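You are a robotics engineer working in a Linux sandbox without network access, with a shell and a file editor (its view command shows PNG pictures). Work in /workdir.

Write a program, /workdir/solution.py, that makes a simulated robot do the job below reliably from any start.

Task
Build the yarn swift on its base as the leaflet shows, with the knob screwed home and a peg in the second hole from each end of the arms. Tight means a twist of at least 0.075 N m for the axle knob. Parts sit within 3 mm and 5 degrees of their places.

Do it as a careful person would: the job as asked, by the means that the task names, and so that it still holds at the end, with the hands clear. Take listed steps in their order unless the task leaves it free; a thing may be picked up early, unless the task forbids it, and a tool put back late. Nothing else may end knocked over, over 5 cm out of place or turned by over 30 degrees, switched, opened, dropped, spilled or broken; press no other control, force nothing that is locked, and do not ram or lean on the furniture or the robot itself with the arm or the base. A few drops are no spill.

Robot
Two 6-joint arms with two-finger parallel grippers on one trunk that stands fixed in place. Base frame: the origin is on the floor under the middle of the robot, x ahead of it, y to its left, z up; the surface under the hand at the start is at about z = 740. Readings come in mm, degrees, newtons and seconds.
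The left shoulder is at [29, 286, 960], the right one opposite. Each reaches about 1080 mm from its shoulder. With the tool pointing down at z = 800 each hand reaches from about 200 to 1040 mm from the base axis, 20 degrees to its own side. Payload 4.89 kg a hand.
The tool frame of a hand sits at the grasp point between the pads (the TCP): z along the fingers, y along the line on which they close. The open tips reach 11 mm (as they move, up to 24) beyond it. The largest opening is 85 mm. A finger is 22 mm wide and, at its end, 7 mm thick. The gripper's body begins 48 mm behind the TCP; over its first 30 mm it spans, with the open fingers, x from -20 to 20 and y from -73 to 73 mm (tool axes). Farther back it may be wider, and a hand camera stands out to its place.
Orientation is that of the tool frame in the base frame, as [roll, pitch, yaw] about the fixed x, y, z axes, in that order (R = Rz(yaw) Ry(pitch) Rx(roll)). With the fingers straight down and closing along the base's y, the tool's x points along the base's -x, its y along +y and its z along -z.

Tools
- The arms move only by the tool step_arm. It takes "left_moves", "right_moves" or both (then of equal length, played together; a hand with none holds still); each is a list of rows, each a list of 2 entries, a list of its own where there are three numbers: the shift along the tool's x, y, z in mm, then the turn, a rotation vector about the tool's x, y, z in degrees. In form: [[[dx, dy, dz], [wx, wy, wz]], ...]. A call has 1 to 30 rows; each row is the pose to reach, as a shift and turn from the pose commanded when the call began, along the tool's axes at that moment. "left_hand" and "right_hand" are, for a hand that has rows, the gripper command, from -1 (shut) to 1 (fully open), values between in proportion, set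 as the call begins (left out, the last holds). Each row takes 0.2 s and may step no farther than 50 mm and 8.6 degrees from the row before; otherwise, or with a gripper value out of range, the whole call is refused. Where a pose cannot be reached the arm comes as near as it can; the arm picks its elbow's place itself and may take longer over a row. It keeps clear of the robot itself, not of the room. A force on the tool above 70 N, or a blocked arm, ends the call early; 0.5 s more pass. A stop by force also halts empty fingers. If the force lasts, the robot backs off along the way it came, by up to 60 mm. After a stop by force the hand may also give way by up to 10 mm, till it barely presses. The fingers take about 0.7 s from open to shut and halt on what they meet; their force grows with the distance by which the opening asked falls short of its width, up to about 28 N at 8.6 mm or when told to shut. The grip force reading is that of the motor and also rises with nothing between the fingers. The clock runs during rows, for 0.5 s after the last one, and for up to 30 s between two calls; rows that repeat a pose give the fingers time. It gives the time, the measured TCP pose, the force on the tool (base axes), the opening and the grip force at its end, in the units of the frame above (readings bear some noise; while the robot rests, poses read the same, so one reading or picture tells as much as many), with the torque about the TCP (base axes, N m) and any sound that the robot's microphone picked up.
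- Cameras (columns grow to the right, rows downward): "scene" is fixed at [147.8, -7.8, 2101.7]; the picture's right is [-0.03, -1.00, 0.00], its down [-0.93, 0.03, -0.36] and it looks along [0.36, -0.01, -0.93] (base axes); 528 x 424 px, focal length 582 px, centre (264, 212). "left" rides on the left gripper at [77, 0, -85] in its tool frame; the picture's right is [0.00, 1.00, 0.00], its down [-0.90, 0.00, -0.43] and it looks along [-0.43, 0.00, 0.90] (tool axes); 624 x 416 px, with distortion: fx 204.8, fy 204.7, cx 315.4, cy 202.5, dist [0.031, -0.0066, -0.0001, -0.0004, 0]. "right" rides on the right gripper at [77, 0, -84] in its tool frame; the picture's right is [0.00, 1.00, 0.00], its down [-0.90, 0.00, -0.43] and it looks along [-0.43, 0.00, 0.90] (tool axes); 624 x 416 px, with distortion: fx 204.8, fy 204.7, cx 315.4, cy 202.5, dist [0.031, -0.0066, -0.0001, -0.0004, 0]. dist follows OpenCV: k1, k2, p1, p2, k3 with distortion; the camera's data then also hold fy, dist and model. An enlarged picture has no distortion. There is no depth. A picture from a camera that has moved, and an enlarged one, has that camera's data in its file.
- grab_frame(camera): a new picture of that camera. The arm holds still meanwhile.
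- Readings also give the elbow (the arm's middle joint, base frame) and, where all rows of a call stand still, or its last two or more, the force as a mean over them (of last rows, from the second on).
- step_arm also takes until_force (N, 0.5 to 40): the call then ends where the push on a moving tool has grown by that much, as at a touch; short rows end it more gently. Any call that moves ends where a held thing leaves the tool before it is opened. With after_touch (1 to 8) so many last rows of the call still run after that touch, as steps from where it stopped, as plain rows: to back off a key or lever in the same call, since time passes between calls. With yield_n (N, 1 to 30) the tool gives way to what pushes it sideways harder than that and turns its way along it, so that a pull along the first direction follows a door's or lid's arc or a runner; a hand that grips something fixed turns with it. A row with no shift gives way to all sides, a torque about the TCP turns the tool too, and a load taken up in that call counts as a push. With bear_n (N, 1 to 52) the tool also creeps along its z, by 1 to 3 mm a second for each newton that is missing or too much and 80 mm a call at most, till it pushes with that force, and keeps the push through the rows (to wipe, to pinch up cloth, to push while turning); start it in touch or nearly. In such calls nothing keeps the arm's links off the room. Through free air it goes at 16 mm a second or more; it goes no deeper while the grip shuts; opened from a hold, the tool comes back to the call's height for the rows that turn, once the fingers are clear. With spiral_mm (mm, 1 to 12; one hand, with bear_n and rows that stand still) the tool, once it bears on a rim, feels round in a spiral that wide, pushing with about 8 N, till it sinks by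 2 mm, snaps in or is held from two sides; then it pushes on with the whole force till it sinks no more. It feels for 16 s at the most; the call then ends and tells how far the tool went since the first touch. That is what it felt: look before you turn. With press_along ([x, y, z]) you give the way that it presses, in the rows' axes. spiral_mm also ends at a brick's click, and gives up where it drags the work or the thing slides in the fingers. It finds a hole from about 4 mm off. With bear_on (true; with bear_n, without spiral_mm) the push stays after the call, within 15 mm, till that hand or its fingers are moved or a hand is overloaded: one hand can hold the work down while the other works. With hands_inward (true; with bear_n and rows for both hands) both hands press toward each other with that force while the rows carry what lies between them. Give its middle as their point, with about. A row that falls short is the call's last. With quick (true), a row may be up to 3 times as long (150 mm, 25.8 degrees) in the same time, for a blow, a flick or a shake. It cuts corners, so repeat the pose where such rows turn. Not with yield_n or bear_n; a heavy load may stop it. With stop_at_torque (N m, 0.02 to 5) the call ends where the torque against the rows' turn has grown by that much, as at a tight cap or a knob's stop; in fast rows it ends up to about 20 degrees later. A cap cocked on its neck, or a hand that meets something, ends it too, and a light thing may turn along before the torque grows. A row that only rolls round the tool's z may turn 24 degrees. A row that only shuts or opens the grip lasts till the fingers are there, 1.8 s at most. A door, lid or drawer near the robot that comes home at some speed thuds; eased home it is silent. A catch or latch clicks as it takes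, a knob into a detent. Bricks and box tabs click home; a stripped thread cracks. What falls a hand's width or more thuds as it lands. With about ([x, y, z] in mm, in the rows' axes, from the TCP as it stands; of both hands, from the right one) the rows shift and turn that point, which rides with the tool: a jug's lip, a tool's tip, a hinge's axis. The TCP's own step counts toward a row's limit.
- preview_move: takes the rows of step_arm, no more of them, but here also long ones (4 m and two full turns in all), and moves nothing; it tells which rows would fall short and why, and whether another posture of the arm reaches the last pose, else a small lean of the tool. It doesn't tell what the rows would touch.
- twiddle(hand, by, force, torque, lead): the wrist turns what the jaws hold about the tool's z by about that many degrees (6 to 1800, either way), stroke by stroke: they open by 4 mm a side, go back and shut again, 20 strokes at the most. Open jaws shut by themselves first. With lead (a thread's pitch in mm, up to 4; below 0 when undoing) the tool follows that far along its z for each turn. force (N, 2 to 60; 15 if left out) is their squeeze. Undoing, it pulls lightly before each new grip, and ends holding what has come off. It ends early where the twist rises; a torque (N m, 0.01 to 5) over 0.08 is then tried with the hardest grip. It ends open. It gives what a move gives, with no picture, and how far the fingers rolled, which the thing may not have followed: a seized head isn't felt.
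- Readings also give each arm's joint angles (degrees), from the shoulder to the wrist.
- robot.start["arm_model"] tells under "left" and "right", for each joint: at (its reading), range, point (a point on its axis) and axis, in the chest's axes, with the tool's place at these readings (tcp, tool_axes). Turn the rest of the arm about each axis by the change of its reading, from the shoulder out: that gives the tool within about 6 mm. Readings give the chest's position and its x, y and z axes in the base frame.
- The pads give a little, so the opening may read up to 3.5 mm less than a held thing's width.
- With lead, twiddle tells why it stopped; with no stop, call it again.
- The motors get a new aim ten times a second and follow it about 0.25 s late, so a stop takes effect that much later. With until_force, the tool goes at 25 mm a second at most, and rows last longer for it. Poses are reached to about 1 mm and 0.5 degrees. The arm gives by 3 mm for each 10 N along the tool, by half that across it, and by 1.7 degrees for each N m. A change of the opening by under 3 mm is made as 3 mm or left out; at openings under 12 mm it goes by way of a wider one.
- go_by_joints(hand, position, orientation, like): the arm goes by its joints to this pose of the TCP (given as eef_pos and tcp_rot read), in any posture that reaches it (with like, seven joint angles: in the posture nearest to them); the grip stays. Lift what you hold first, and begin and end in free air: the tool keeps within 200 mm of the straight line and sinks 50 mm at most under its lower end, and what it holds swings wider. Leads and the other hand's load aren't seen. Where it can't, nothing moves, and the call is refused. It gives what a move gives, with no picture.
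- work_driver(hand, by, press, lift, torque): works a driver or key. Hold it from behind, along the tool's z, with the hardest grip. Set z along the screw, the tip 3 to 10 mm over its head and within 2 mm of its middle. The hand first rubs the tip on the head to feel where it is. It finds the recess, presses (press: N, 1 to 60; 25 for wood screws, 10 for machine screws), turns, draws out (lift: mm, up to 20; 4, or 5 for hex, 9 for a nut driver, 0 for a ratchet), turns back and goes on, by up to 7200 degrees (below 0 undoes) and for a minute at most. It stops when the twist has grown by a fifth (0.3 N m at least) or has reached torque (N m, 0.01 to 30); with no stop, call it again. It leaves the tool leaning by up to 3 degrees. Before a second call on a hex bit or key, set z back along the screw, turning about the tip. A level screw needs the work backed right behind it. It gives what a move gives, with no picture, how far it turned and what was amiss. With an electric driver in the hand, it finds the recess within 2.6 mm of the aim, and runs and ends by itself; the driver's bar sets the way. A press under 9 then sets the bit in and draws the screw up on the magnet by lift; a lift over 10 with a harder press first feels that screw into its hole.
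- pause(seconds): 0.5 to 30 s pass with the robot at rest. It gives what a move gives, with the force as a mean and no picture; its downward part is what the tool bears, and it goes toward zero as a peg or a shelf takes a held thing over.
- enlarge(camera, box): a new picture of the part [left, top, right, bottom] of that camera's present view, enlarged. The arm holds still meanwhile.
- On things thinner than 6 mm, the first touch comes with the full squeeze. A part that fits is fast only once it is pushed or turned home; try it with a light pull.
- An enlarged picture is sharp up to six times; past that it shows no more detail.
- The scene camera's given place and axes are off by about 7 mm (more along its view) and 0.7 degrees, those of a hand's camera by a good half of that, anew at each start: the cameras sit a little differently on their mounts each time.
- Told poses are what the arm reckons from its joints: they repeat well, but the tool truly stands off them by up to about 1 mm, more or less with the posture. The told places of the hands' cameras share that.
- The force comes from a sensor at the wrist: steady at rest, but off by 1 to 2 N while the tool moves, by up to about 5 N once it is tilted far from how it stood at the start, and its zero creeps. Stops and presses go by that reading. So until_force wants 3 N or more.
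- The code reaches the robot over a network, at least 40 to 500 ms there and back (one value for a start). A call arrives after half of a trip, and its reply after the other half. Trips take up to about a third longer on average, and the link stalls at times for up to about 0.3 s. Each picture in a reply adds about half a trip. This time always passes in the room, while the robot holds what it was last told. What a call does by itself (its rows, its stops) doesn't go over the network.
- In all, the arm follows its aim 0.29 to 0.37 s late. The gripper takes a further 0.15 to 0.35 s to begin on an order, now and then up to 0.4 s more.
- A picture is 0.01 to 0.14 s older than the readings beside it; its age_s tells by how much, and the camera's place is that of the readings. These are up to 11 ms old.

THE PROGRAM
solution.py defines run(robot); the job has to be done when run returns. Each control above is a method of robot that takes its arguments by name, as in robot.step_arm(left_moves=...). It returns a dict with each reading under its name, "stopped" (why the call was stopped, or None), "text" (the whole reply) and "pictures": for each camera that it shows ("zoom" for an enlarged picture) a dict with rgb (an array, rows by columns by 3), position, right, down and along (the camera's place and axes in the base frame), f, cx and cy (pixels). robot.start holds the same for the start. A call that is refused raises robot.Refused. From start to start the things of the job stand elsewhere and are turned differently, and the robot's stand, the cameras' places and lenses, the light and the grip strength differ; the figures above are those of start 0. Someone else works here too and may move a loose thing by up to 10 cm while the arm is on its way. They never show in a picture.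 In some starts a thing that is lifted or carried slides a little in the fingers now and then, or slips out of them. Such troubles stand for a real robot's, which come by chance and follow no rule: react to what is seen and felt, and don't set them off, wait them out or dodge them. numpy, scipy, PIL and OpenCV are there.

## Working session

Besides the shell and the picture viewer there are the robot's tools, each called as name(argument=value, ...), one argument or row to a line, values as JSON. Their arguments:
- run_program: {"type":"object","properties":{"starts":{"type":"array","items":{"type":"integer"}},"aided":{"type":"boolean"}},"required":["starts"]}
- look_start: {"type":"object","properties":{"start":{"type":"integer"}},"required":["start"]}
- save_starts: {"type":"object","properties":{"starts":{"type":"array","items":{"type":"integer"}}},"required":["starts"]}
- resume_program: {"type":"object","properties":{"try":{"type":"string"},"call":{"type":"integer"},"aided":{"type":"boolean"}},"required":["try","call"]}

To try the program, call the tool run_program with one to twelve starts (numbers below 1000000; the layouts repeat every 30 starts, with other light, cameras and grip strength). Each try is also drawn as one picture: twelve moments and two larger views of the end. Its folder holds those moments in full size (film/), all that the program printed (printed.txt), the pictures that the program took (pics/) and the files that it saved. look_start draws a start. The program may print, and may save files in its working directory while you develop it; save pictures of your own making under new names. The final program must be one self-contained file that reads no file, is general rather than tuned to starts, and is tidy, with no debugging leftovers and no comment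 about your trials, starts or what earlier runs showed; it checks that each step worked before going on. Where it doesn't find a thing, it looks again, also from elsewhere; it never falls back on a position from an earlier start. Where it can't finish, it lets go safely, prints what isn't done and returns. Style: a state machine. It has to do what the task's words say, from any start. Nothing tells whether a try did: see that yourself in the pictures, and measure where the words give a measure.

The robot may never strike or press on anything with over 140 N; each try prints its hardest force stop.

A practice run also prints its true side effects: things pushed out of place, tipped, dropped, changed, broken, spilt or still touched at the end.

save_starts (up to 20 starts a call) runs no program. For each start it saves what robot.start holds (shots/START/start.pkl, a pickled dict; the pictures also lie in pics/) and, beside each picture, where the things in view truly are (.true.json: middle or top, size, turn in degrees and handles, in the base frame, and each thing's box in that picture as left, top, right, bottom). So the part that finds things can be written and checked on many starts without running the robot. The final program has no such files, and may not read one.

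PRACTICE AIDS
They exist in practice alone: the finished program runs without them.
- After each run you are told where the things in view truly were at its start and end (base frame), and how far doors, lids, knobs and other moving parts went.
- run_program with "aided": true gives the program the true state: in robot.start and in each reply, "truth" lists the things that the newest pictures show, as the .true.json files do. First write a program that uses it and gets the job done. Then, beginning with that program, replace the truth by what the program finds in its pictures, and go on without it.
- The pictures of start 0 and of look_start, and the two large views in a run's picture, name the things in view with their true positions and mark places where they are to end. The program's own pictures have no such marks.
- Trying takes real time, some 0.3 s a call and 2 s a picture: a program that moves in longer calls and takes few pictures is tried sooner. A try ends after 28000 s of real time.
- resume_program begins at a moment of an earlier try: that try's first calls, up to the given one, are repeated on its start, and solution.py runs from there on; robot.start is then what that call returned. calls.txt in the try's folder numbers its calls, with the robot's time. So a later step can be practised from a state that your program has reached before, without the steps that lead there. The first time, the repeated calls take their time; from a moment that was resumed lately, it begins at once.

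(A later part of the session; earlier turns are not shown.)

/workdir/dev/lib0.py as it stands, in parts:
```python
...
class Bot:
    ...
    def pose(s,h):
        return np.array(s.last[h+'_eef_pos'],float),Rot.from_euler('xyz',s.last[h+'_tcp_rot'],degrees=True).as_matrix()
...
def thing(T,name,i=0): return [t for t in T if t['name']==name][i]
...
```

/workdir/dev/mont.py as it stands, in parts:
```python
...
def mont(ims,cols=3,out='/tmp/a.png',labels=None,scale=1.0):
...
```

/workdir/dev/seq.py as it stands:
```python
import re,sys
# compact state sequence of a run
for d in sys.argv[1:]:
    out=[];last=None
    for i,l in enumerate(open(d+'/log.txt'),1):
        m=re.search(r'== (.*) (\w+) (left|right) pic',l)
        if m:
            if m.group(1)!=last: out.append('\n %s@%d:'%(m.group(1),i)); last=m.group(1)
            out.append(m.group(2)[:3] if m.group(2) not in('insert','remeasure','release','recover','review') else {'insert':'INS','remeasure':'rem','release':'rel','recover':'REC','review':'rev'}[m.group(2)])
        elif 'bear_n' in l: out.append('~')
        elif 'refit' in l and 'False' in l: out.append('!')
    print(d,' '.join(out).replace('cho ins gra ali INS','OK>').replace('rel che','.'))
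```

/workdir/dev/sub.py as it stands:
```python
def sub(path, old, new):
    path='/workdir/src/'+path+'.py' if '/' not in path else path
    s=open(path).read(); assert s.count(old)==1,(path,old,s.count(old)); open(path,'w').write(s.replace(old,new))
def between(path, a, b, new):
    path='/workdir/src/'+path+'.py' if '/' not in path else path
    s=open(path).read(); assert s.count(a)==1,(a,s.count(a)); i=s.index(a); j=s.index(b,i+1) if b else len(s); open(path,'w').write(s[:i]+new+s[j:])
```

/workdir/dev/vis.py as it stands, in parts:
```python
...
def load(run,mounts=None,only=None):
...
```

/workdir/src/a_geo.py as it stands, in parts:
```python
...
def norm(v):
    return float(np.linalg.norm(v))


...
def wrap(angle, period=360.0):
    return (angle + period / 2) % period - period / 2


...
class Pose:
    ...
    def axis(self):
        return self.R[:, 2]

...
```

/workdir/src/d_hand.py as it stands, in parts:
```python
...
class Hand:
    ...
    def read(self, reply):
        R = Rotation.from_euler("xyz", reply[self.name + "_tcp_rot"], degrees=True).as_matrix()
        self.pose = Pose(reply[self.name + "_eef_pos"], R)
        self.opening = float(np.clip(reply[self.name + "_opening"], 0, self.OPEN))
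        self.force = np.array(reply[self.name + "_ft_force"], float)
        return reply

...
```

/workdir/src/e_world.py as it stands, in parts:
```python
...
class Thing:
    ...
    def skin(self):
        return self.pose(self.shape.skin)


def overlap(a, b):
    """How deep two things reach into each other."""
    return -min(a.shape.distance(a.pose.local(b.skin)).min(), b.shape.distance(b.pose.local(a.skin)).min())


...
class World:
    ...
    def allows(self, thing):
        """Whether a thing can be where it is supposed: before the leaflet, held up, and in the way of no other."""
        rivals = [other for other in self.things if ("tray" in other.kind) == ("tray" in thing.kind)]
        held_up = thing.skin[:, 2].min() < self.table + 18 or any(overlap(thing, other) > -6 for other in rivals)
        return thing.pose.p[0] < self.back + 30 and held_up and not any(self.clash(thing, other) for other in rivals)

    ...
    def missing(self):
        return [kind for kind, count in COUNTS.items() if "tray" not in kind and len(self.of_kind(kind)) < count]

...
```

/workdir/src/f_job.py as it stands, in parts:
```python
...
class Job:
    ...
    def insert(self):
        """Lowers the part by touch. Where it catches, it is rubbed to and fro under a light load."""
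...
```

```bash
cd /workdir; tail -c +28700 src/f_job.py; echo ------; cat dev/hook.py; echo ------; cat dev/x_drop.py; echo -----; cat dev/build.sh; cat /tmp/x.py | tail -3; ls runs | tail -30
```

```text
        if hand.load and hand.opening > self.grip.width - 5:
            seat, _, slide = self.seat(self.step)
            depth = seat.p[2] + slide + 15 - (hand.pose @ hand.hold).p[2]
            if depth > 0:
                hand.move([hand.aim.moved(depth * Z)], 6)
            return self.align if self.rounds[self.step, "recover"] % 3 else self.set_down
        lost = hand.load
        if lost:
            lost.pose = hand.pose @ hand.hold
        if hand.pose.p[2] < self.world.table + 200:
            self.let_go()
        hand.load = None
        if not self.surveyed:
            return self.survey
        if lost and norm((lost.pose.p - self.seat(self.step)[0].p)[:2]) < 8 and lost.kind != "knob":
            lost.pose = self.seat(self.step)[0]
            return self.check
        if lost:
            self.world.things.remove(lost)
            return self.search
        if part:
            part.inspected = False
        return self.remeasure

    def give_up(self):
        """Lays down what is held and takes the hand away."""
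        print("Not done: " + (", ".join(STEPS[step][0] for step in range(DONE) if step not in self.built) or "the last look"))
        if self.hand.load:
            self.set_down()
        self.travel(self.hand.home, Hand.OPEN)
        return None


def run(robot):
    Job(robot).run()
------


# ======================= dev hook (not part of the final program)
import pickle as _pk, time as _tm, traceback as _tb, builtins as _bi
np.set_printoptions(precision=2, suppress=True, linewidth=200)
_VERB = False; _LOG = []; _SHOTS = []; _ST = dict(calls=0, truth={}, state='', clock=0, job=None)
_N = {'cross foot':'foot','swift hub':'hub','swift arm':'arm','skein peg':'peg','yarn rest':'rest','axle knob':'knob','swift base':'base','arm board':'arm tray','fittings board':'fittings tray'}
def _log(*a): _LOG.append('[%d %.0fs] ' % (_ST['calls'], _ST['clock']) + ' '.join(str(x) for x in a))
def _ps(p): return '%s y%.1f ax%s%s' % (p.p, p.yaw, np.round(np.degrees(p.axis[:2]), 1), 'v' if p.axis[2] < 0 else '')
def _tr(kind, p):
    c = [t for t in _ST['truth'].get(kind, [])]
    if not c: return ''
    t = min(c, key=lambda t: norm(np.array(t['centre']) - p))
    return 'T%s y%s t%s' % (np.round(p - np.array(t['centre']) + (34 * Z if kind == 'base' else 0), 1), t['yaw'], t['tilt'])
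class _Robot:
    def __init__(s, r): s.r = r; s.start = r.start; s.Refused = r.Refused
    def __getattr__(s, name):
        f = getattr(s.r, name)
        def g(**kw):
            _ST['calls'] += 1
            try: r = f(**kw)
            except Exception as e:
                _log('REFUSED', name, e); raise
            _ST['clock'] = r.get('clock', _ST['clock'])
            if r.get('truth'):
                d = {}
                for t in r['truth']: d.setdefault(_N.get(t['name']), []).append(t)
                _ST['truth'].update(d)
            h = kw.get('hand') or kw.get('camera') or ('left' if 'left_moves' in kw else 'right' if 'right_moves' in kw else _ST['job'].hand.name)
            extra = [l for l in r['text'].split('\n') if l and not l.startswith(('left', 'right', 'chest', 'clock', 'stopped', 'picture'))] if name not in ('enlarge', 'grab_frame') else []
            if r['stopped'] or extra or any(k in kw for k in ('until_force', 'bear_n')):
                _log('  .', name, {k: v for k, v in kw.items() if 'moves' not in k}, r[h + '_eef_pos'], 'F', r[h + '_ft_force'], 'T', r[h + '_wrist_torque'], 'op', r[h + '_opening'], (r['stopped'] or '')[:60], extra or '')
            if name in ('enlarge', 'grab_frame'):
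                H = [x for x in _ST['job'].hands if x.name == h][0]
                pic = dict(r['pictures']['zoom' if name == 'enlarge' else h])
                pic['jpg'] = cv2.imencode('.jpg', pic.pop('rgb'), [1, 97, cv2.IMWRITE_JPEG_SAMPLING_FACTOR, cv2.IMWRITE_JPEG_SAMPLING_FACTOR_444])[1]
                tp = camera_pose(pic) @ H.eye.inv()
                if _VERB: _log('    pic creep', tp.p - H.pose.p, 'vs aim', tp.p - H.aim.p, turn_of(tp.R @ H.aim.R.T))
                pic.update(pose=(tp.p, tp.R), opening=H.opening, hand=h, tag='%s/%s' % (_ST['job'].step_name, _ST['state']), truth=r.get('truth'),
                           mount=(H.mount.p, H.mount.R), cast=H.cast, world=[(t.kind, t.pose.p, t.pose.R) for t in _ST['job'].world.things], hold=H.load and (H.load.kind, H.hold.p, H.hold.R))
                _SHOTS.append(pic)
            return r
        return g
def _wrap(cls, name, after=None, state=False):
    if not hasattr(cls, name): return
    f = getattr(cls, name)
    def g(s, *a, **k):
        if state: _ST['state'] = name; _log('==', s.step_name, name, s.hand.name, 'pic', len(_SHOTS))
        old = after and after(s, a, None, None)
        r = f(s, *a, **k)
        if after: after(s, a, r, old or True)
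        return r
    g.__name__ = name
    setattr(cls, name, g)
_FITS = []
_fp = fit_pose
def fit_pose(*a, **k):
    f = _fp(*a, **k); _FITS.append(f); return f
def _refit(s, a, r, old):
    if old is None: _FITS.clear(); return a[0].pose
    f = ([f for f in _FITS if f.pose is a[0].pose] or [max(_FITS, key=lambda f: f.score)])[0]
    _log('  refit', a[0].kind, r, 's%.2f n%d' % (f.score, f.points), [round(x.score, 2) for x in _FITS] if len(_FITS) > 1 else '', _ps(f.pose), 'd', f.pose.p - old.p, _tr(a[0].kind, f.pose.p))
def _hold(s, a, r, old):
    if old is None: _FITS.clear(); return s.hand.hold
    h = s.hand; f = max(_FITS[1:] or _FITS, key=lambda f: f.score); w = h.pose.inv() @ f.pose
    _log('  hold s%.2f/%.2f' % (_FITS[0].score, f.score), h.hold.p, 'd', h.hold.p - old.p, turn_of(h.hold.R @ old.R.T), 'alt', w.p - old.p, turn_of(w.R @ old.R.T), _tr(h.load.kind, (h.pose @ h.hold).p))
def _cal(s, a, r, old):
    if old is None: _FITS.clear(); return
    _log('  calibrate', r, [round(f.score, 2) for f in _FITS], _ps(a[0].pose), s.hand.mount.p, turn_of(s.hand.mount.R), 'cast', s.hand.cast)
def _plan(s, a, r, old):
    if old is not None and r and _ST['state'] == 'inspect': _log('  plan', r[0].name, r[1].kind, _ps(r[1].pose), 'grip', GRIPS[r[1].kind].index(r[2]))
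def _stock(s, a, r, old):
    if old is None: return [list(s.things)]
    _log('  stock', '; '.join('%s %s' % (t.kind, _ps(t.pose)) for t in s.things if t not in old[0]))
def _susp(s, a, r, old):
    if old is not None: _log('  suspects', a[1], '; '.join(_ps(t.pose) for t in r[:4]), 'TRUTH', [(t['centre'], t['yaw'], t['tilt']) for t in _ST['truth'].get(a[1], [])])
_wrap(World, 'suspects', _susp)
def _settle(s, a, r, old):
    if old is None: return [_ST['calls']]
    _log('  settle x%d' % (_ST['calls'] - old[0]), 'goal', a[0].p, 'miss', s.pose.p - a[0].p, turn_of(s.pose.R @ a[0].R.T), 'slack/roll', np.array(s.posture(s.pose)))
_wrap(Job, 'refit', _refit); _wrap(Job, 'measure_hold', _hold); _wrap(Job, 'calibrate', _cal); _wrap(Job, 'plan', _plan); _wrap(Job, 'plan_relay', _plan); _wrap(World, 'take_stock', _stock); _wrap(Hand, 'settle_at', _settle)
for _n in 'survey choose inspect search grasp align insert screw release check recover finish give_up set_down turn_arms review hand_over remeasure reach_knob'.split(): _wrap(Job, _n, state=True)
def print(*a):
    _log('PRINT', *a); _bi.print(*[str(x)[:150] for x in a])
def run(robot):
    t = _tm.time(); job = _ST['job'] = Job(_Robot(robot))
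    try:
        if '_custom' in globals(): _custom(job)
        else: job.run()
    except Exception: _log(_tb.format_exc()); _bi.print(_tb.format_exc()[-600:])
    finally:
        _log('real %.0f s cpu %.0f s pics %d' % (_tm.time() - t, _tm.process_time(), len(_SHOTS)))
        open('log.txt', 'w').write('\n'.join(_LOG) + '\n'); _pk.dump(_SHOTS, open('shots.pkl', 'wb'))
------
# dev only: lets the load go in the first carry of chosen steps
_rng = np.random.default_rng(); _DROPPED = collections.Counter(); _LEFT = {}
_mv = Hand.move
def _move(s, poses, step=40.0, opening=None):
    j = _ST['job']
    if j.step >= _END: raise KeyboardInterrupt
    if s.load and _DROPPED[j.step] < _STEPS.get(j.step, 0) and _ST['state'] == 'align':
        left = _LEFT.setdefault(j.step, _rng.uniform(30, 420)); last = s.aim; path = []
        for p in poses:
            n = int(norm(p.p - last.p) / 40) + 1
            path += [Pose(last.p + (p.p - last.p) * k / n, turn(turn_of(p.R @ last.R.T), k / n) @ last.R) for k in range(1, n + 1)]; last = p
        d = np.cumsum([norm(b.p - a.p) for a, b in zip([s.aim] + path, path)])
        if d[-1] > left or _LEFT.get((j.step, 'n'), 0) >= 1:
            k = max(min(int(np.searchsorted(d, left)), len(path) - 1) - 2, 0); _DROPPED[j.step] += 1; _LEFT.clear()
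            if k: s.follow(path[:k])
            s.follow(path[k:k + 4], opening=s.opening + 12); s.set_opening(0)
            _log('  DROP', j.step_name, s.pose.p); raise Trouble('dropped')
        _LEFT[j.step] -= d[-1]; _LEFT[j.step, 'n'] = 1
    return _mv(s, poses, step, opening)
Hand.move = _move
def _custom(job):
    try: job.run()
    except KeyboardInterrupt: print('END OF TEST')
_pr = print
def print(*a):
    if 'dropped' in str(a[0]) or 'no grip' in str(a[0]): _log('PRINT', *a)
    else: _pr(*a)
-----
#!/bin/sh
cd /workdir
if [ "$1" = final ]; then cat src/*.py > solution.py; else cat src/*.py dev/hook.py $1 > solution.py; fi
python -c "import ast;ast.parse(open('solution.py').read())" && wc -l solution.py
    if 'dropped' in str(a[0]) or 'no grip' in str(a[0]): _log('PRINT', *a)
    else: _pr(*a)
_STEPS, _END = ({k: 1 for k in range(5, 13)}, 99) if _rng.random() < 0.45 else ({k: 2 for k in range(5)}, 5)
011_start45
012_start0
013_start0
014_start0
015_start0
015_start13
015_start5
016_start1
016_start13
016_start5
017_start0
017_start2
017_start3
017_start4
017_start6
017_start7
018_start10
018_start11
018_start12
018_start14
018_start15
018_start16
018_start8
018_start9
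019_start10
019_start11
019_start12
019_start14
019_start8
019_start9
```

```bash
cd /workdir; python dev/seq.py runs/019_start* 2>&1 | cut -c1-1500
```

```text
runs/019_start10 
 cross foot@1: sur OK> ~ . 
 hub@24: OK> . 
 lower arm@41: cho ins gra REC sea cho ins cho ins cho REC rem cho ins cho REC rem cho ins cho REC rem cho ins cho REC rem cho ins cho REC rem cho ins cho REC rem giv
runs/019_start11 
 cross foot@1: sur OK> . 
 hub@22: OK> . 
 lower arm@39: OK> . 
 upper arm@56: OK> ~ . 
 knob@76: OK> scr . 
 peg 1@97: rem cho ins gra ali REC sea OK> . 
 peg 2@137: cho ins gra ali REC sea OK> . 
 peg 3@170: cho ins cho ins cho REC rem cho ins cho REC rem cho ins cho REC rem cho ins cho REC rem cho ins cho REC rem cho ins cho REC rem cho ins giv
runs/019_start12 
 cross foot@1: sur cho ins gra ali REC sea cho ins gra ali REC sea cho ins cho REC rem cho ins cho REC rem cho ins cho REC rem cho ins cho REC rem cho ins cho REC rem cho ins cho REC rem giv
runs/019_start14 
 cross foot@1: sur cho ins gra ali REC sea ! ! ! ! giv
runs/019_start8 
 cross foot@1: sur OK> . 
 hub@22: cho ins gra ! ins ! sea OK> . 
 lower arm@50: OK> . 
 upper arm@67: OK> . 
 knob@85: OK> scr . 
 peg 1@106: rem cho ins gra ali REC sea ! ! ! ! ! ! ! ! ! ! ! giv
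runs/019_start9 
 cross foot@1: sur cho ins gra ali REC sea cho ins gra ! ins ! sea cho ins gra ali REC sea cho ins cho REC rem cho ins cho REC rem cho ins cho REC rem cho ins cho REC rem cho ins cho REC rem cho ins giv
```

```bash
cd /workdir; sed -n 41,75p runs/019_start10/log.txt | cut -c1-260; echo; grep -n -A25 DROP runs/019_start14/log.txt | cut -c1-300 | head -60
```

```text
[91 197s] == lower arm choose right pic 33
[92 203s] == lower arm inspect left pic 33
[96 209s]   refit arm True s0.65 n1075 [0.65, 0.65, 0.62, 0.62, 0.49, 0.23, 0.65, 0.65, 0.62, 0.62, 0.49, 0.22, 0.65, 0.65, 0.62, 0.62, 0.49, 0.23, 0.65, 0.65, 0.61, 0.62, 0.49, 0.23, 0.65, 0.65, 0.61, 0.62, 0.49, 0.22] [784.08 279.93 757.43] y178.8 ax[0. 0.] 
[96 209s]   plan left arm [784.08 279.93 757.43] y178.8 ax[0. 0.] grip 9
[96 209s] == lower arm grasp left pic 35
[98 213s]   refit arm True s0.61 n291  [784.21 280.01 757.52] y178.7 ax[0.2 0. ] d [0.13 0.08 0.09] T[-0.8  2.  -0.5] y-1.0 t0
[99 216s]   . step_arm {'until_force': 7} [743.5, 281.0, 774.3] F [0.1, -0.5, -0.2] T [0.09, -0.02, 0.03] op 50.4  
[102 221s]   . step_arm {} [743.6, 280.8, 824.6] F [0.0, -0.3, -0.4] T [0.04, 0.0, -0.01] op 0.0 stopped in row 7 (left hand): the held thing left the tool;  
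[102 221s] PRINT lower arm: the left hand was stopped: stopped in row 7 (left hand): the held thing left the tool; the commanded pose is now the measured one
[102 221s] == lower arm recover left pic 36
[106 228s] == lower arm search left pic 36
[110 232s]   suspects arm [776.28 369.5  735.71] y178.8 ax[ -1.2 -57.3]; [784.04 280.73 757.48] y178.4 ax[-0. -0.]; [813.94 279.79 757.8 ] y178.4 ax[ 0. -0.]v; [781.44 370.92 753.2 ] y-1.2 ax[ 1.2 56.6] TRUTH [([784.0, 280.0, 758.0], -2.0, 0), ([786.0, 341.0, 
[114 266s]   refit arm True s0.74 n252 [0.7, 0.71, 0.7, 0.7, 0.32, 0.29, 0.74, 0.72, 0.59, 0.47, 0.7, 0.71, 0.69, 0.7, 0.33, 0.3, 0.71, 0.71, 0.7, 0.7, 0.32, 0.29, 0.7, 0.71, 0.7, 0.7, 0.32, 0.29] [775.12 368.88 732.98] y178.8 ax[ -1.2 -55.3]v d [-1.16 -0.62 -
[114 266s] == lower arm choose left pic 40
[114 266s] == lower arm inspect left pic 40
[118 271s]   refit arm True s0.67 n688 [0.67, 0.67, 0.55, 0.55, 0.4, 0.19, 0.67, 0.67, 0.55, 0.55, 0.39, 0.19, 0.67, 0.67, 0.55, 0.55, 0.39, 0.19, 0.67, 0.67, 0.55, 0.55, 0.4, 0.19, 0.67, 0.67, 0.55, 0.55, 0.4, 0.19] [785.5  342.88 757.86] y178.8 ax[0. 0.]v d 
[118 271s] == lower arm choose left pic 42
[118 271s] == lower arm inspect left pic 42
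[122 305s]   refit arm True s0.75 n180 [0.75, 0.67, 0.49, 0.37, 0.74, 0.65, 0.49, 0.39, 0.43, 0.41, 0.37, 0.34, 0.23, 0.18, 0.74, 0.66, 0.5, 0.38, 0.75, 0.66, 0.49, 0.39] [774.69 367.03 734.41] y178.8 ax[ -1.2 -56.5]v d [-0.43 -1.86  1.43] T[-11.3  26.  -23.6]
[122 305s] == lower arm choose left pic 44
[122 305s] PRINT lower arm: no grip takes the part to its place
[122 305s] == lower arm recover left pic 44
[126 314s] == lower arm remeasure left pic 44
[130 319s]   refit base True s0.70 n504 [0.7, 0.7, 0.27, 0.22] [803.36   1.18 750.63] y90.0 ax[-0.2  0. ] d [ 0.12  2.05 -0.8 ] T[ 0.4  1.2 -1.4] y-90.0 t0
[130 319s]   refit base True s0.71 n506  [803.36   1.19 750.62] y90.1 ax[-0.2  0. ] d [ 0.01  0.01 -0.01] T[ 0.4  1.2 -1.4] y-90.0 t0
[130 319s] == lower arm choose left pic 46
[130 319s] == lower arm inspect left pic 46
[134 326s]   refit arm True s0.77 n124 [0.73, 0.66, 0.45, 0.33, 0.64, 0.57, 0.38, 0.25, 0.53, 0.77, 0.7, 0.53, 0.33, 0.72, 0.66, 0.44, 0.33, 0.72, 0.66, 0.45, 0.33] [771.98 364.39 735.17] y178.8 ax[ -1.2 -57.3]v d [-2.7  -2.64  0.76] T[-14.   23.4 -22.8] y-1.0
[134 326s] == lower arm choose left pic 48
[134 326s] PRINT lower arm: no grip takes the part to its place
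[134 326s] == lower arm recover left pic 48
[138 335s] == lower arm remeasure left pic 48
[142 340s]   refit base True s0.71 n509 [0.71, 0.71, 0.32, 0.32] [803.18   1.17 750.82] y90.1 ax[-0.1  0. ] d [-0.18 -0.02  0.2 ] T[ 0.2  1.2 -1.2] y-90.0 t0
[142 340s]   refit base True s0.71 n507  [803.19   1.17 750.81] y90.1 ax[-0.1  0. ] d [ 0.    0.   -0.01] T[ 0.2  1.2 -1.2] y-90.0 t0
[142 340s] == lower arm choose left pic 50

14:[48 129s]   DROP cross foot [760.4 -56.9 880.1]
15-[48 129s] PRINT cross foot: dropped
16-[48 129s] == cross foot recover left pic 19
17-[52 138s] == cross foot search left pic 19
18-[57 151s]   suspects foot  TRUTH [([799.0, 40.0, 762.0], -166.0, 39)]
19-[61 177s]   suspects foot  TRUTH [([799.0, 40.0, 762.0], -166.0, 39)]
20-[65 203s]   suspects foot  TRUTH [([799.0, 40.0, 762.0], -166.0, 39)]
21-[70 236s]   suspects foot  TRUTH [([799.0, 40.0, 762.0], -166.0, 39)]
22-[74 260s]   suspects foot [792.08 341.52 738.52] y-178.7 ax[-0.  0.] TRUTH [([799.0, 40.0, 762.0], -166.0, 39)]
23-[78 284s]   refit foot True s0.77 n118 [0.76, 0.72, 0.63, 0.15, 0.76, 0.72, 0.77, 0.72] [791.13 340.81 739.2 ] y-178.8 ax[-0.2  3.3] d [-0.95 -0.7   0.68] T[ -7.9 300.8 -22.8] y-166.0 t39
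24-[83 296s]   suspects foot  TRUTH [([799.0, 40.0, 762.0], -166.0, 39)]
25-[87 320s]   suspects foot  TRUTH [([799.0, 40.0, 762.0], -166.0, 39)]
26-[92 349s]   suspects foot [785.03 343.51 784.55] y1.2 ax[ -0.1 -11.2]; [821.35 344.17 784.6 ] y1.2 ax[ -0.2 -11.1] TRUTH [([799.0, 40.0, 762.0], -166.0, 39)]
27-[96 373s]   refit foot False s0.50 n426 [0.5, 0.45, 0.42, 0.49, 0.5] [781.09 343.4  784.7 ] y1.2 ax[  0.1 -11.1] d [-3.94 -0.11  0.15] T[-17.9 303.4  22.7] y-166.0 t39
28-[100 379s]   refit foot False s0.48 n480 [0.47, 0.37, 0.37, 0.32, 0.48, 0.48] [821.51 344.3  785.02] y1.2 ax[  0.  -10.7] d [0.16 0.12 0.42] T[ 22.5 304.3  23. ] y-166.0 t39
29-[104 385s]   suspects foot  TRUTH [([799.0, 40.0, 762.0], -166.0, 39)]
30-[109 412s]   suspects foot [ 806.26 -503.37  748.45] y6.6 ax[  6.5 -56.5]v TRUTH [([799.0, 40.0, 762.0], -166.0, 39)]
31-[113 436s]   refit foot False s0.41 n339 [0.41, 0.29, 0.32, 0.3, 0.26, 0.38, 0.28, 0.41, 0.3] [ 806.1  -502.91  748.6 ] y6.6 ax[  6.5 -56.4]v d [-0.16  0.45  0.15] T[   7.1 -542.9  -13.4] y-166.0 t39
32-[117 442s]   suspects foot [ 763.76 -498.23  753.79] y6.8 ax[0.8 2. ] TRUTH [([799.0, 40.0, 762.0], -166.0, 39)]
33-[121 464s]   refit foot False s0.44 n312 [0.42, 0.41, 0.37, 0.44, 0.35, 0.42, 0.41, 0.41, 0.41] [ 768.66 -491.88  740.04] y6.6 ax[-0. -0.] d [  4.9    6.35 -13.75] T[ -30.3 -531.9  -22. ] y-166.0 t39
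34-[121 464s] == cross foot give_up right pic 51
35-[121 464s] PRINT Not done: cross foot, hub, lower arm, upper arm, knob, peg 1, peg 2, peg 3, peg 4, yarn rest 1, yarn rest 2, yarn rest 3, yarn rest 4
36-[122 468s] real 597 s cpu 242 s pics 51
```

```bash
cd /workdir; cat dev/mock.py; cat dev/vis.py; cat dev/mont.py
```

```text
"""Offline logic test of solution.py (dev build): ideal arm, ideal vision, random landings of dropped parts."""
import sys,pickle,glob,json,os,time
os.makedirs('/tmp/mock',exist_ok=True); SRC=open('/workdir/solution.py').read(); os.chdir('/tmp/mock')
exec(compile(SRC,'solution.py','exec'))
cv2.setNumThreads(1)
start=int(sys.argv[1]); seed=int(sys.argv[2]) if len(sys.argv)>2 else 0; rng=np.random.default_rng(seed); _rng=np.random.default_rng(seed)
S=pickle.load(open('/workdir/shots/%d/start.pkl'%start,'rb'))
T={}
for f in glob.glob('/workdir/shots/%d/pics/*.true.json'%start):
    d=json.load(open(f))
    for t in (d if isinstance(d,list) else d['things']):
        if t['name'] in _N: T[t['name'],tuple(t['centre'])]=t
TRUE=[]
for (n,c),t in T.items():
    k=_N[n]; p=np.array(c,float); yaw=t['yaw']
    if k=='base': p[2]=752
    if 'tray' in k: p[2]=748; yaw+=90
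    TRUE.append(Thing(k,Pose(p,turn(Z,yaw))))
arms=sorted([t for t in TRUE if t.kind=='arm'],key=lambda t:t.pose.p[1]); arms[1].pose=arms[1].pose@Pose(R=OVERTURNED)
assert len(TRUE)==16,len(TRUE)
def nearest(shape,guess,reach):
    c=[t for t in TRUE if t.shape is shape or (shape is ARM_MIDDLE and t.kind=='arm')]
    t=min(c,key=lambda t:norm(t.pose.p-guess.p))
    pose=min(equivalents(t.kind,t.pose) if 'tray' not in t.kind else [t.pose],key=lambda p:norm(turn_of(p.R@guess.R.T)))
    if t.kind not in BARS and 'tray' not in t.kind: pose=Pose(pose.p,swing(guess.axis,pose.axis)@guess.R)
    return pose if norm(pose.p-guess.p)<2.5*reach+2 and norm(turn_of(pose.R@guess.R.T))<25 else None
def _fp(views,shape,guess,spread,reach=4.0,others=(),frame=None,calibrate=False):
    p=nearest(shape,guess,reach); return Fit(p,0.75,200) if p else Fit(guess,0.1,200)
def guesses(view,kind,lies,floor,count): return [t.pose for t in TRUE if t.kind==kind and norm((t.pose.p-view.camera.p)[:2])<450]
def standing_pegs(views,floor): return []
def colour_match(*a): return 0.9
def colour_cast(*a): return np.zeros(2)
def land(t):
    """A random resting pose near where it was let go."""
    w=World(); w.things=[x for x in TRUE if x is not t]
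    lies={'peg':[LYING],'rest':[UPRIGHT],'hub':[UPRIGHT]*3+[LYING],'knob':[UPRIGHT,OVERTURNED,turn(Y,50)]}.get(t.kind) or [levelled(t.pose).R]*3+[t.pose.R@ON_SIDE,t.pose.R@OVERTURNED]*int(os.environ.get('FLIP',0))
    for n in range(500):
        R=turn(Z,rng.uniform(0,360) if t.kind not in BARS else rng.normal(0,15+n))@lies[rng.integers(len(lies))]
        p=t.pose.p*FLAT+rng.normal(0,30+n/2,3)*FLAT
        for floor in (740,748):
            pose=Pose(p+(floor+0.3-(t.shape.skin@R.T)[:,2].min())*Z,R); pts=pose(t.shape.skin)
            if min(x.shape.distance(x.pose.local(pts)).min() for x in w.things)>0 and pts[:,0].max()<BASE.pose.p[0]+175: t.pose=pose; _log('  LANDS',t.kind,_ps(pose)); return
BASE=[t for t in TRUE if t.kind=='base'][0]
class Fake:
    Refused=type('Refused',(Exception,),{}); start=S
    def __init__(s):
        s.pose={};s.op={};s.held={};s.eye={};s.clock=0
        for h in('left','right'):
            s.pose[h]=Pose(S[h+'_eef_pos'],Rotation.from_euler('xyz',S[h+'_tcp_rot'],degrees=True).as_matrix()); s.op[h]=85; s.held[h]=None; s.eye[h]=s.pose[h].inv()@camera_pose(S['pictures'][h])
    def reply(s,stopped=None,**k):
        r=dict(stopped=stopped,text='',clock=s.clock,**k)
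        for h in s.pose: r.update({h+'_eef_pos':s.pose[h].p.round(2).tolist(),h+'_tcp_rot':Rotation.from_matrix(s.pose[h].R).as_euler('xyz',degrees=True),h+'_opening':s.op[h],h+'_ft_force':[0,0,0],h+'_wrist_torque':[0,0,0]})
        return r
    def grip(s,h,op):
        j=_ST['job']
        if s.held[h] and op>s.op[h]+2:
            t=s.held[h][0]; s.held[h]=None
            if not any(x and x[0] is t for x in s.held.values()):
                if _ST['state']=='align': land(t)
                elif _ST['state']=='set_down':
                    if t.kind in BARS: t.pose=levelled(t.pose)
        if not s.held[h] and op<5:
            tip=s.pose[h](15*Z); t=min((t for t in TRUE if 'tray' not in t.kind),key=lambda t:t.shape.distance(t.pose.local([tip]))[0]+20*(t.kind!=j.part.kind))
            if t.shape.distance(t.pose.local([tip]))[0]<12 and _ST['state']!='align':
                ext=s.pose[h].local(t.skin); s.held[h]=(t,s.pose[h].inv()@t.pose); s.op[h]=float(np.ptp(ext[np.abs(ext[:,0])<12][:,1])); return
        if not s.held[h]: s.op[h]=op
    def step_arm(s,**k):
        j=_ST['job']; stopped=None
        for h in s.pose:
            if h+'_moves' not in k: continue
            rows=k[h+'_moves']; assert 1<=len(rows)<=30; p0=last=s.pose[h]; H=[x for x in j.hands if x.name==h][0]
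            if h+'_hand' in k: s.grip(h,(k[h+'_hand']+1)/2*85)
            for d,w in rows:
                p=p0@Pose(d,turn(np.array(w),1)); assert norm(p.p-last.p)<=50 and norm(turn_of(p.R@last.R.T))<=8.6; last=p; s.clock+=0.2
                if H.posture(p)[0]<0 or abs(H.posture(p)[1])>178: _log('  UNREACHABLE',_ST['state'],np.array(H.posture(p)))
                t=s.held[h] and s.held[h][0]
                if t and 'until_force' in k and _ST['state'] in('insert','set_down'):
                    q=p@s.held[h][1]
                    floor=q.p[2]-j.seat(j.step)[0].p[2]-9*(t.kind=='knob') if _ST['state']=='insert' else q(t.shape.skin)[:,2].min()-(748 if any(x.shape.distance(x.pose.local([q.p*FLAT+744*Z]))[0]<0 for x in TRUE if 'tray' in x.kind) else 740)
                    if floor<0: p=p.moved(-floor*Z); stopped='the force on the tool changed'
                s.pose[h]=p
                if t:
                    old=t.pose; t.pose=p@s.held[h][1]
                    if _ST['state']=='turn_arms':
                        for x in TRUE:
                            if x is not t and x.kind in('arm','peg','rest') and x.pose.p[2]>800 and norm((x.pose.p-BASE.pose.p)[:2])<135: x.pose=t.pose@old.inv()@x.pose
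                pts=p(gripper_shape(round(s.op[h])).skin)
                if t and _ST['state'] not in('insert','grasp','turn_arms','release','recover'): pts=np.concatenate([pts,t.skin])
                for x in TRUE:
                    if x is not t and norm(x.pose.p-p.p)<420:
                        d=x.shape.distance(x.pose.local(pts)).min()
                        if d<-1.5: _log('  COLLISION',_ST['state'],x.kind,'%.0f'%d)
                if stopped: break
        s.clock+=0.5; return s.reply(stopped)
    def pause(s,seconds): s.clock+=seconds; return s.reply()
    def twiddle(s,hand,**k):
        t=[t for t in TRUE if t.kind=='knob'][0]; t.pose=Pose(BASE.pose.p+78*Z); s.held[hand]=None; s.op[hand]=48
        for x in TRUE:
            if x.kind=='arm': x.pose=Pose(BASE.pose.p,turn(Z,4))@Pose(-BASE.pose.p)@x.pose
        return s.reply('torque')
    def grab_frame(s,camera,box=None):
        c=s.pose[camera]@s.eye[camera]; pic=dict(rgb=np.zeros((16,24,3),np.uint8),position=c.p,right=c.R[:,0],down=c.R[:,1],along=c.R[:,2],f=8,cx=12,cy=8)
        return s.reply(pictures={camera:pic,'zoom':pic})
    enlarge=grab_frame
if os.environ.get('STEPS'): _STEPS,_END=eval(os.environ['STEPS']),99
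t0=time.time(); run(Fake()); os.replace('log.txt','log_%d_%d.txt'%(start,seed))
L='\n'.join(_LOG); print(start,seed,'cpu %.0f'%(time.time()-t0),'collisions',L.count('COLLISION'),'unreachable',L.count('UNREACHABLE'),'set_down',L.count(' set_down '),'turn',L.count(' turn_arms '))
import sys,pickle,glob,time
sys.path.insert(0,'/workdir/dev')
from mont import mont
from PIL import Image
for f in sorted(glob.glob('/workdir/src/*.py')): exec(compile(open(f).read(),f,'exec'))
np.set_printoptions(precision=2,suppress=True,linewidth=200)
def load(run,mounts=None,only=None):
    S=pickle.load(open(glob.glob('/workdir/runs/%s*/shots.pkl'%run)[0],'rb'))
    mounts=mounts or {'left':Pose(),'right':Pose()}
    V=[]
    for i,s in enumerate(S):
        if s['hand']=='scene' or (only is not None and i not in only): V.append(None);continue
        if 'jpg' in s: s['rgb']=cv2.imdecode(s['jpg'],1)
        v=View(s,Pose(*s['pose']),s.get('opening',85),Pose(*s['mount']) if 'mount' in s else mounts[s['hand']],np.array(s.get('cast',np.zeros(2))));v.tool=Pose(*s['pose']);v.s=s;v.tag=s['tag'];v.truth=s.get('truth');v.hand=s['hand']
        V.append(v)
    return V,mounts
def overlay(v,items,k=2,crop=None,others=()):
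    im=cv2.resize(np.clip(v.rgb,0,255).astype(np.uint8),None,fx=k,fy=k,interpolation=cv2.INTER_CUBIC)
    allp=[]
    for shape,pose in items:
        s=EdgeSearch(v,shape,pose,1.5,others)
        if not len(s.points): continue
        g,w=s.misfit(pose,0.3)
        for p,ww in zip((s.pixels+0.5)*k-0.5,w):
            cv2.circle(im,(int(round(p[0]*16)),int(round(p[1]*16))),20,(0,255,0) if ww>0.4 else (255,0,0),-1,cv2.LINE_AA,4);allp.append(p)
    im=Image.fromarray(im)
    if crop is not None:
        P,w,h=crop;c=(v.project(np.array(P,float))+0.5)*k
        im=im.crop((int(c[0]-w/2),int(c[1]-h/2),int(c[0]+w/2),int(c[1]+h/2)))
    return im
def ps(p): return '%s yaw %.2f ax %s'%(p.p,p.yaw,np.degrees(p.axis[:2]))
import sys,pickle,glob
from PIL import Image,ImageDraw
def mont(ims,cols=3,out='/tmp/a.png',labels=None,scale=1.0):
    w=int(max(i.width for i in ims)*scale);h=int(max(i.height for i in ims)*scale)
    rows=(len(ims)+cols-1)//cols
    M=Image.new('RGB',(w*cols,h*rows))
    for k,i in enumerate(ims):
        i=i.resize((int(i.width*scale),int(i.height*scale)),Image.LANCZOS) if scale!=1 else i.copy()
        if labels: ImageDraw.Draw(i).text((4,4),str(labels[k]),fill=(255,255,0))
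        M.paste(i,((k%cols)*w,(k//cols)*h))
    M.save(out)
if __name__=='__main__':
    S=pickle.load(open(sys.argv[1]+'/shots.pkl','rb'))
    import cv2
    for x in S:
        if 'jpg' in x: x['rgb']=cv2.imdecode(x['jpg'],1)
    idx=eval(sys.argv[2]) if len(sys.argv)>2 else range(len(S))
    mont([Image.fromarray(S[i]['rgb']) for i in idx],int(sys.argv[3]) if len(sys.argv)>3 else 3,labels=['%d %s'%(i,S[i].get('tag','')) for i in idx],scale=float(sys.argv[4]) if len(sys.argv)>4 else 1)
```

```bash
cd /workdir; for r in 8 9 11 12 14; do echo == $r; grep -E "DROP|suspects" runs/019_start$r/log.txt | cut -c1-330 | head -7; done; python - <<'E'
import pickle,cv2,sys
sys.path.insert(0,'dev')
from mont import mont
from PIL import Image
import re
ims=[];lab=[]
for r in (8,9,11,12,14):
    L=open('runs/019_start%d/log.txt'%r).read().split('\n')
    S=pickle.load(open('runs/019_start%d/shots.pkl'%r,'rb'))
    idx=[int(l.split()[-1]) for l in L if '== ' in l and ' search ' in l]
    i=idx[-1]
    ims.append(Image.fromarray(cv2.imdecode(S[i]['jpg'],1)));lab.append('%d:%d'%(r,i))
mont(ims,3,labels=lab,scale=0.8)
E
```

```text
== 8
[74 182s]   suspects hub [ 544.88 -246.    766.24] y-1.8 ax[ 0.1 -0. ] TRUTH [([545.0, -246.0, 765.0], -91.0, 0)]
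[208 618s]   DROP peg 1 [763.9 102.8 989.4]
[214 633s]   suspects peg [862.04  47.35 764.8 ] y-96.4 ax[ 7.  56.5]v; [865.1   66.54 761.84] y84.5 ax[ -4.5 -57.1]v TRUTH [([747.0, -201.0, 807.0], -90.0, 0), ([747.0, -247.0, 807.0], -90.0, 0), ([870.0, 44.0, 747.0], -8.0, 90), ([747.0, -339.0, 807.0], -90.0, 0)]
[226 656s]   suspects peg  TRUTH [([747.0, -201.0, 807.0], -90.0, 0), ([747.0, -247.0, 807.0], -90.0, 0), ([870.0, 44.0, 747.0], -8.0, 90), ([747.0, -339.0, 807.0], -90.0, 0)]
[230 669s]   suspects peg  TRUTH [([747.0, -201.0, 807.0], -90.0, 0), ([747.0, -247.0, 807.0], -90.0, 0), ([870.0, 44.0, 747.0], -8.0, 90), ([747.0, -339.0, 807.0], -90.0, 0)]
[234 681s]   suspects peg [ 418.12 -334.85  752.48] y87.8 ax[ -2.2 -57.3]v; [ 418.47 -324.19  749.39] y-92.0 ax[ 2.  57.3]v; [ 418.65 -319.14  749.41] y-92.1 ax[ 2.1 57.3]v; [ 418.18 -333.71  748.85] y-87.8 ax[ 2.4 56.4]v TRUTH [([747.0, -201.0, 807.0], -90.0, 0), ([747.0, -247.0, 807.0], -90.0, 0), ([870.0, 44.0, 747.0], -8.0, 
[255 720s]   suspects peg  TRUTH [([747.0, -201.0, 807.0], -90.0, 0), ([747.0, -247.0, 807.0], -90.0, 0), ([870.0, 44.0, 747.0], -8.0, 90), ([747.0, -339.0, 807.0], -90.0, 0)]
== 9
[48 108s]   DROP cross foot [683.8 198.2 857.8]
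[56 119s]   suspects foot [632.01 305.05 761.41] y0.7 ax[-0.3  7.2] TRUTH [([632.0, 306.0, 762.0], 1.0, 8)]
[74 158s]   suspects foot [627.95 334.2  759.87] y1.1 ax[ 0.1 -0.1]; [621.37 328.87 774.82] y1.5 ax[ 2.1 -9.5]; [702.92 335.52 758.93] y1.3 ax[0.7 0.9] TRUTH [([628.0, 335.0, 760.0], 1.0, 0)]
[94 206s]   DROP cross foot [694.8   6.8 881. ]
[102 216s]   suspects foot [654.55  82.77 773.81] y172.8 ax[-0.1  0.1]v; [653.27  82.57 764.07] y172.4 ax[ 5.3 -1.1]; [682.36  79.9  772.6 ] y172.8 ax[-0.5 -3.5] TRUTH [([654.0, 84.0, 776.0], -7.0, 180)]
== 11
[195 557s]   DROP peg 1 [ 846.5 -142.9 1002.7]
[200 564s]   suspects peg [ 931.89 -125.06  746.67] y85.0 ax[ 4.4 57.1]; [ 924.76 -124.87  760.66] y92.0 ax[-1.8 56.1] TRUTH [([847.0, -151.0, 807.0], -90.0, 0), ([847.0, -197.0, 807.0], -91.0, 0), ([847.0, -243.0, 807.0], -90.0, 0), ([930.0, -125.0, 747.0], 178.0, 90)]
[247 643s]   DROP peg 2 [822.6  48.3 949.9]
[253 657s]   suspects peg [826.59 238.86 745.69] y-145.4 ax[-47.1 -32.6]; [818.59 230.63 759.  ] y150.5 ax[-46.7 -33. ] TRUTH [([847.0, -151.0, 807.0], -90.0, 0), ([827.0, 238.0, 747.0], -55.0, 90), ([844.0, 190.0, 858.0], -61.0, 0), ([930.0, -125.0, 747.0], 178.0, 90)]
== 12
[49 111s]   DROP cross foot [ 744.1 -143.5  880.6]
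[58 128s]   suspects foot [704.76 -61.61 763.6 ] y-0.7 ax[ 0.1 -0. ] TRUTH [([705.0, -63.0, 763.0], -1.0, 0)]
[78 176s]   DROP cross foot [ 745.  -143.6  879.7]
[86 187s]   suspects foot [701.29 -65.41 774.37] y-0.5 ax[-0.   0.1]v; [719.75 -65.5  774.05] y-0.4 ax[ 0.  -0.1]; [806.66 -66.31 773.87] y179.3 ax[ 0. -0.]; [725.53 -65.49 774.08] y179.6 ax[-0.   0.1]v TRUTH [([701.0, -67.0, 776.0], -1.0, 180)]
== 14
[48 129s]   DROP cross foot [760.4 -56.9 880.1]
[57 151s]   suspects foot  TRUTH [([799.0, 40.0, 762.0], -166.0, 39)]
[61 177s]   suspects foot  TRUTH [([799.0, 40.0, 762.0], -166.0, 39)]
[65 203s]   suspects foot  TRUTH [([799.0, 40.0, 762.0], -166.0, 39)]
[70 236s]   suspects foot  TRUTH [([799.0, 40.0, 762.0], -166.0, 39)]
[74 260s]   suspects foot [792.08 341.52 738.52] y-178.7 ax[-0.  0.] TRUTH [([799.0, 40.0, 762.0], -166.0, 39)]
[83 296s]   suspects foot  TRUTH [([799.0, 40.0, 762.0], -166.0, 39)]
```

View /tmp/a.png

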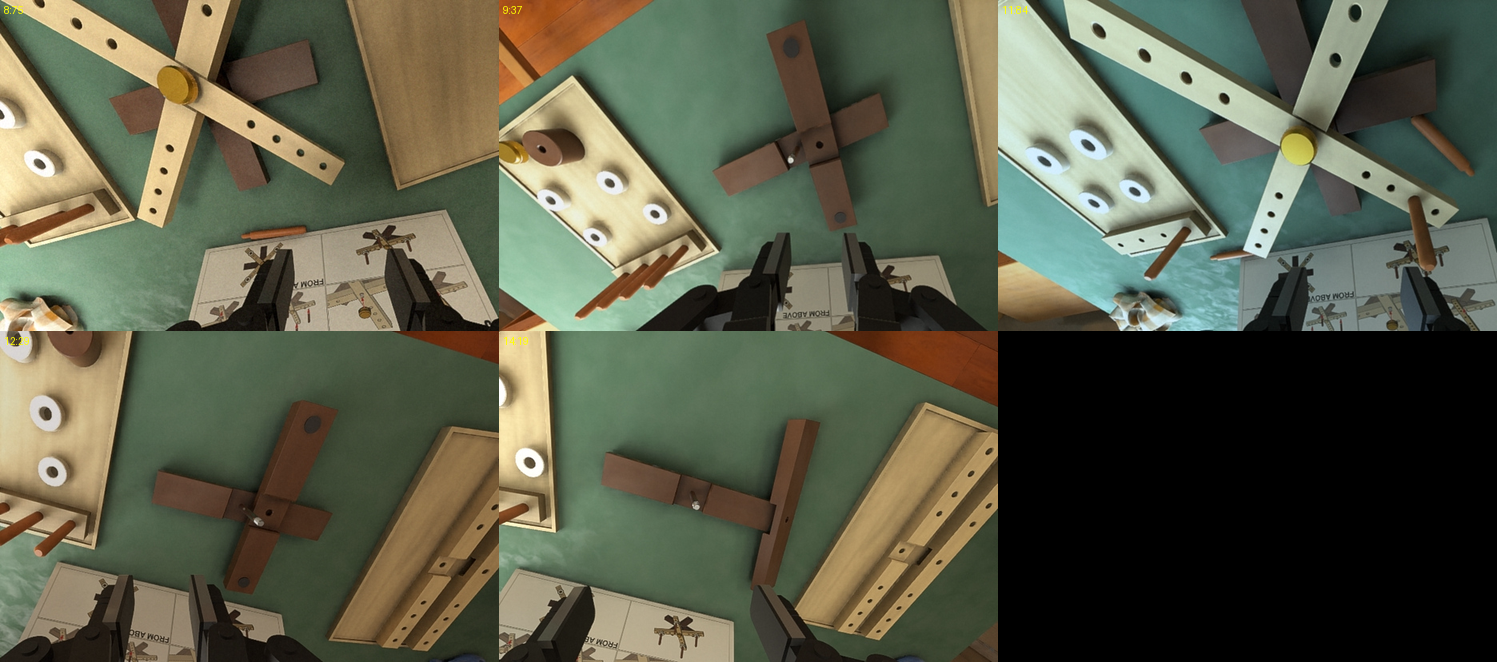

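```bash
cd /workdir; cat > /tmp/e.py <<'E'
exec(open('dev/sub.py').read())
between('e_world','    def allows(self, thing):','    def missing(self):','''    def allows(self, thing):
        """Whether a thing can be where it is supposed: before the leaflet, held up, and in the way of no other."""
        rivals = [other for other in self.things if "tray" in other.kind or "tray" not in thing.kind]
        lowest = thing.skin[:, 2].min() - self.table
        held_up = -5 < lowest < 18 or lowest > 0 and any(overlap(thing, other) > -6 for other in rivals)
        return thing.pose.p[0] < self.back + 60 and held_up and not any(self.clash(thing, other) for other in rivals)

    @staticmethod
    def clash(a, b):
        kinds = {a.kind, b.kind}
        if a.kind == b.kind and norm(a.pose.p - b.pose.p) < 12:
            return True
        if b.kind == "base" and norm((a.pose.p - b.pose.p)[:2]) < 4:
            return a.kind == "foot" and abs(wrap(a.pose.yaw - b.pose.yaw, 180)) < 20 and a.pose.p[2] < b.pose.p[2] + 12
        if "peg" in kinds and kinds & {"arm", "rest", "fittings tray"} and min(abs(a.pose.axis[2]), abs(b.pose.axis[2])) > 0.95:
            return False
        return overlap(a, b) > (2.5 if "tray" in a.kind else 4.5)

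''')
E
python /tmp/e.py; grep -n "def allows" -A22 src/e_world.py | head -30; cat dev/t9.py; grep -h -B1 "left the tool" runs/*/log.txt | grep -v PRINT | cut -c1-150 | head -20
```

```text
200:    def allows(self, thing):
201-        """Whether a thing can be where it is supposed: before the leaflet, held up, and in the way of no other."""
202-        rivals = [other for other in self.things if "tray" in other.kind or "tray" not in thing.kind]
203-        lowest = thing.skin[:, 2].min() - self.table
204-        held_up = -5 < lowest < 18 or lowest > 0 and any(overlap(thing, other) > -6 for other in rivals)
205-        return thing.pose.p[0] < self.back + 60 and held_up and not any(self.clash(thing, other) for other in rivals)
206-
207-    @staticmethod
208-    def clash(a, b):
209-        kinds = {a.kind, b.kind}
210-        if a.kind == b.kind and norm(a.pose.p - b.pose.p) < 12:
211-            return True
212-        if b.kind == "base" and norm((a.pose.p - b.pose.p)[:2]) < 4:
213-            return a.kind == "foot" and abs(wrap(a.pose.yaw - b.pose.yaw, 180)) < 20 and a.pose.p[2] < b.pose.p[2] + 12
214-        if "peg" in kinds and kinds & {"arm", "rest", "fittings tray"} and min(abs(a.pose.axis[2]), abs(b.pose.axis[2])) > 0.95:
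215-            return False
216-        return overlap(a, b) > (2.5 if "tray" in a.kind else 4.5)
217-
218-    def missing(self):
219-        return [kind for kind, count in COUNTS.items() if "tray" not in kind and len(self.of_kind(kind)) < count]
220-
221-    def take_stock(self, view_sets):
222-        """Looks through sets of views for the things as they are laid out, and takes in the best of each kind."""
exec(open('dev/vis.py').read())
from multiprocessing import Pool
N = {'cross foot':'foot','swift hub':'hub','swift arm':'arm','skein peg':'peg','yarn rest':'rest','axle knob':'knob','swift base':'base','arm board':'arm tray','fittings board':'fittings tray'}
def one(run):
    cv2.setNumThreads(1)
    V,_=load(run[5:]+'/../'+run[5:],only=range(20)); V=[v for v in V if v and 'survey' in v.tag]
    w=World(); sets=[]; t0=time.process_time()
    b=[x for x in V[-1].s['world'] if x[0]=='base'][0]; base=Thing('base',Pose(b[1],b[2])); w.things=[base]; w.table=b[1][2]-12
    T=[]
    for v in V:
        for t in v.truth:
            if t['name'] in N and not any(x['name']==t['name'] and x['centre']==t['centre'] for x in T): T.append(t)
    out=run[5:]
    for h in('left','right'):
        vs=[v for v in V if v.hand==h]
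        for v in vs: v.mount=vs[-1].mount
        cast=colour_cast(vs[-6:-2],'base',base.pose); out+=' %s'%cast
        for v in vs: v.cast=cast
        sets.append(vs[-2:])
    w.back=base.pose.p[0]+185; w.take_stock(sets); L=[]
    for th in w.things[1:]:
        e=min(norm((th.pose.p-t['centre'])[:2]) for t in T if N[t['name']]==th.kind)
        if e>(12 if 'tray' in th.kind else 4): L.append('BAD %s %.0f'%(th.kind,e))
    L.append('n%d'%len(w.things))
    f=w.of_kind('fittings tray'); rack=f and min([norm(f[0].pose(115*X)[:2]-p.pose.p[:2]) for p in w.of_kind('peg')],default=0)
    return out+' '+' '.join(L)+' missing %s rack %s %.0fs'%(w.missing(),rack and round(rack),time.process_time()-t0)
with Pool(2) as p:
    for r in p.imap(one,sorted(sum((glob.glob('runs/'+a) for a in sys.argv[1:]),[]))): print(r)
[99 207s] == lower arm align left pic 35
[100 210s]   . step_arm {} [694.5, 177.8, 849.2] F [-0.7, 0.8, -0.5] T [-0.14, -0.11, 0.0] op 0.0 stopped in row 4 (left hand): the held thing left th
--
[433 1012s] == yarn rest 4 align right pic 145
[434 1016s]   . step_arm {} [726.1, -27.7, 958.9] F [-0.3, -0.6, -0.7] T [0.16, -0.14, 0.0] op 8.0 stopped in row 7 (right hand): the held thing left 
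--
[104 217s] == lower arm align left pic 37
[105 219s]   . step_arm {} [696.1, 163.5, 844.3] F [-0.2, 0.4, -0.5] T [-0.08, -0.04, 0.0] op 0.0 stopped in row 4 (left hand): the held thing left th
--
[154 285s]   . step_arm {'until_force': 7} [623.3, -533.3, 770.0] F [-0.5, -0.8, 0.2] T [0.09, -0.07, 0.0] op 50.3  
[157 290s]   . step_arm {} [623.3, -533.4, 818.4] F [0.0, -1.0, -0.4] T [0.16, 0.02, -0.01] op 0.0 stopped in row 6 (right hand): the held thing left 
--
[99 216s]   . step_arm {'until_force': 7} [743.5, 281.0, 774.3] F [0.1, -0.5, -0.2] T [0.09, -0.02, 0.03] op 50.4  
[102 221s]   . step_arm {} [743.6, 280.8, 824.6] F [0.0, -0.3, -0.4] T [0.04, 0.0, -0.01] op 0.0 stopped in row 7 (left hand): the held thing left the
```

```bash
cd /workdir; time python dev/t9.py '019_*' '017_*' 2>&1 | cut -c1-200; dev/build.sh; python dev/mock.py 3 1 2>&1 | tail -3
```

```text
017_start0 [-0.03 -0.01] [-0.03  0.03] n16 missing [] rack 23 25s
017_start2 [-0.03 -0.03] [-0.02 -0.01] n16 missing [] rack 23 26s
017_start3 [-0.03  0.03] [0.01 0.07] n16 missing [] rack 23 25s
017_start4 [0.05 0.05] [0.04 0.11] n16 missing [] rack 23 25s
017_start6 [-0.07 -0.06] [0.   0.03] n16 missing [] rack 23 28s
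017_start7 [-0.01 -0.  ] [0.   0.04] n16 missing [] rack 22 28s
019_start10 [-0.11 -0.02] [0.02 0.08] n16 missing [] rack 23 28s
019_start11 [-0.21 -0.13] [-0.05 -0.01] n16 missing [] rack 23 27s
019_start12 [-0.02  0.01] [0.04 0.07] n16 missing [] rack 23 26s
019_start14 [-0.05  0.02] [-0.01  0.05] n16 missing [] rack 22 25s
019_start8 [-0.05 -0.01] [-0.03  0.03] n16 missing [] rack 23 25s
019_start9 [-0.06 -0.01] [-0.05  0.02] n16 missing [] rack 23 24s
1649 solution.py
knob: no grip takes the part to its place
Not done: knob, peg 1, peg 2, peg 3, peg 4, yarn rest 1, yarn rest 2, yarn rest 3, yarn rest 4
3 1 cpu 125 collisions 0 unreachable 0 set_down 0 turn 0
real	2m40.595s
user	5m11.237s
sys	0m3.032s
```

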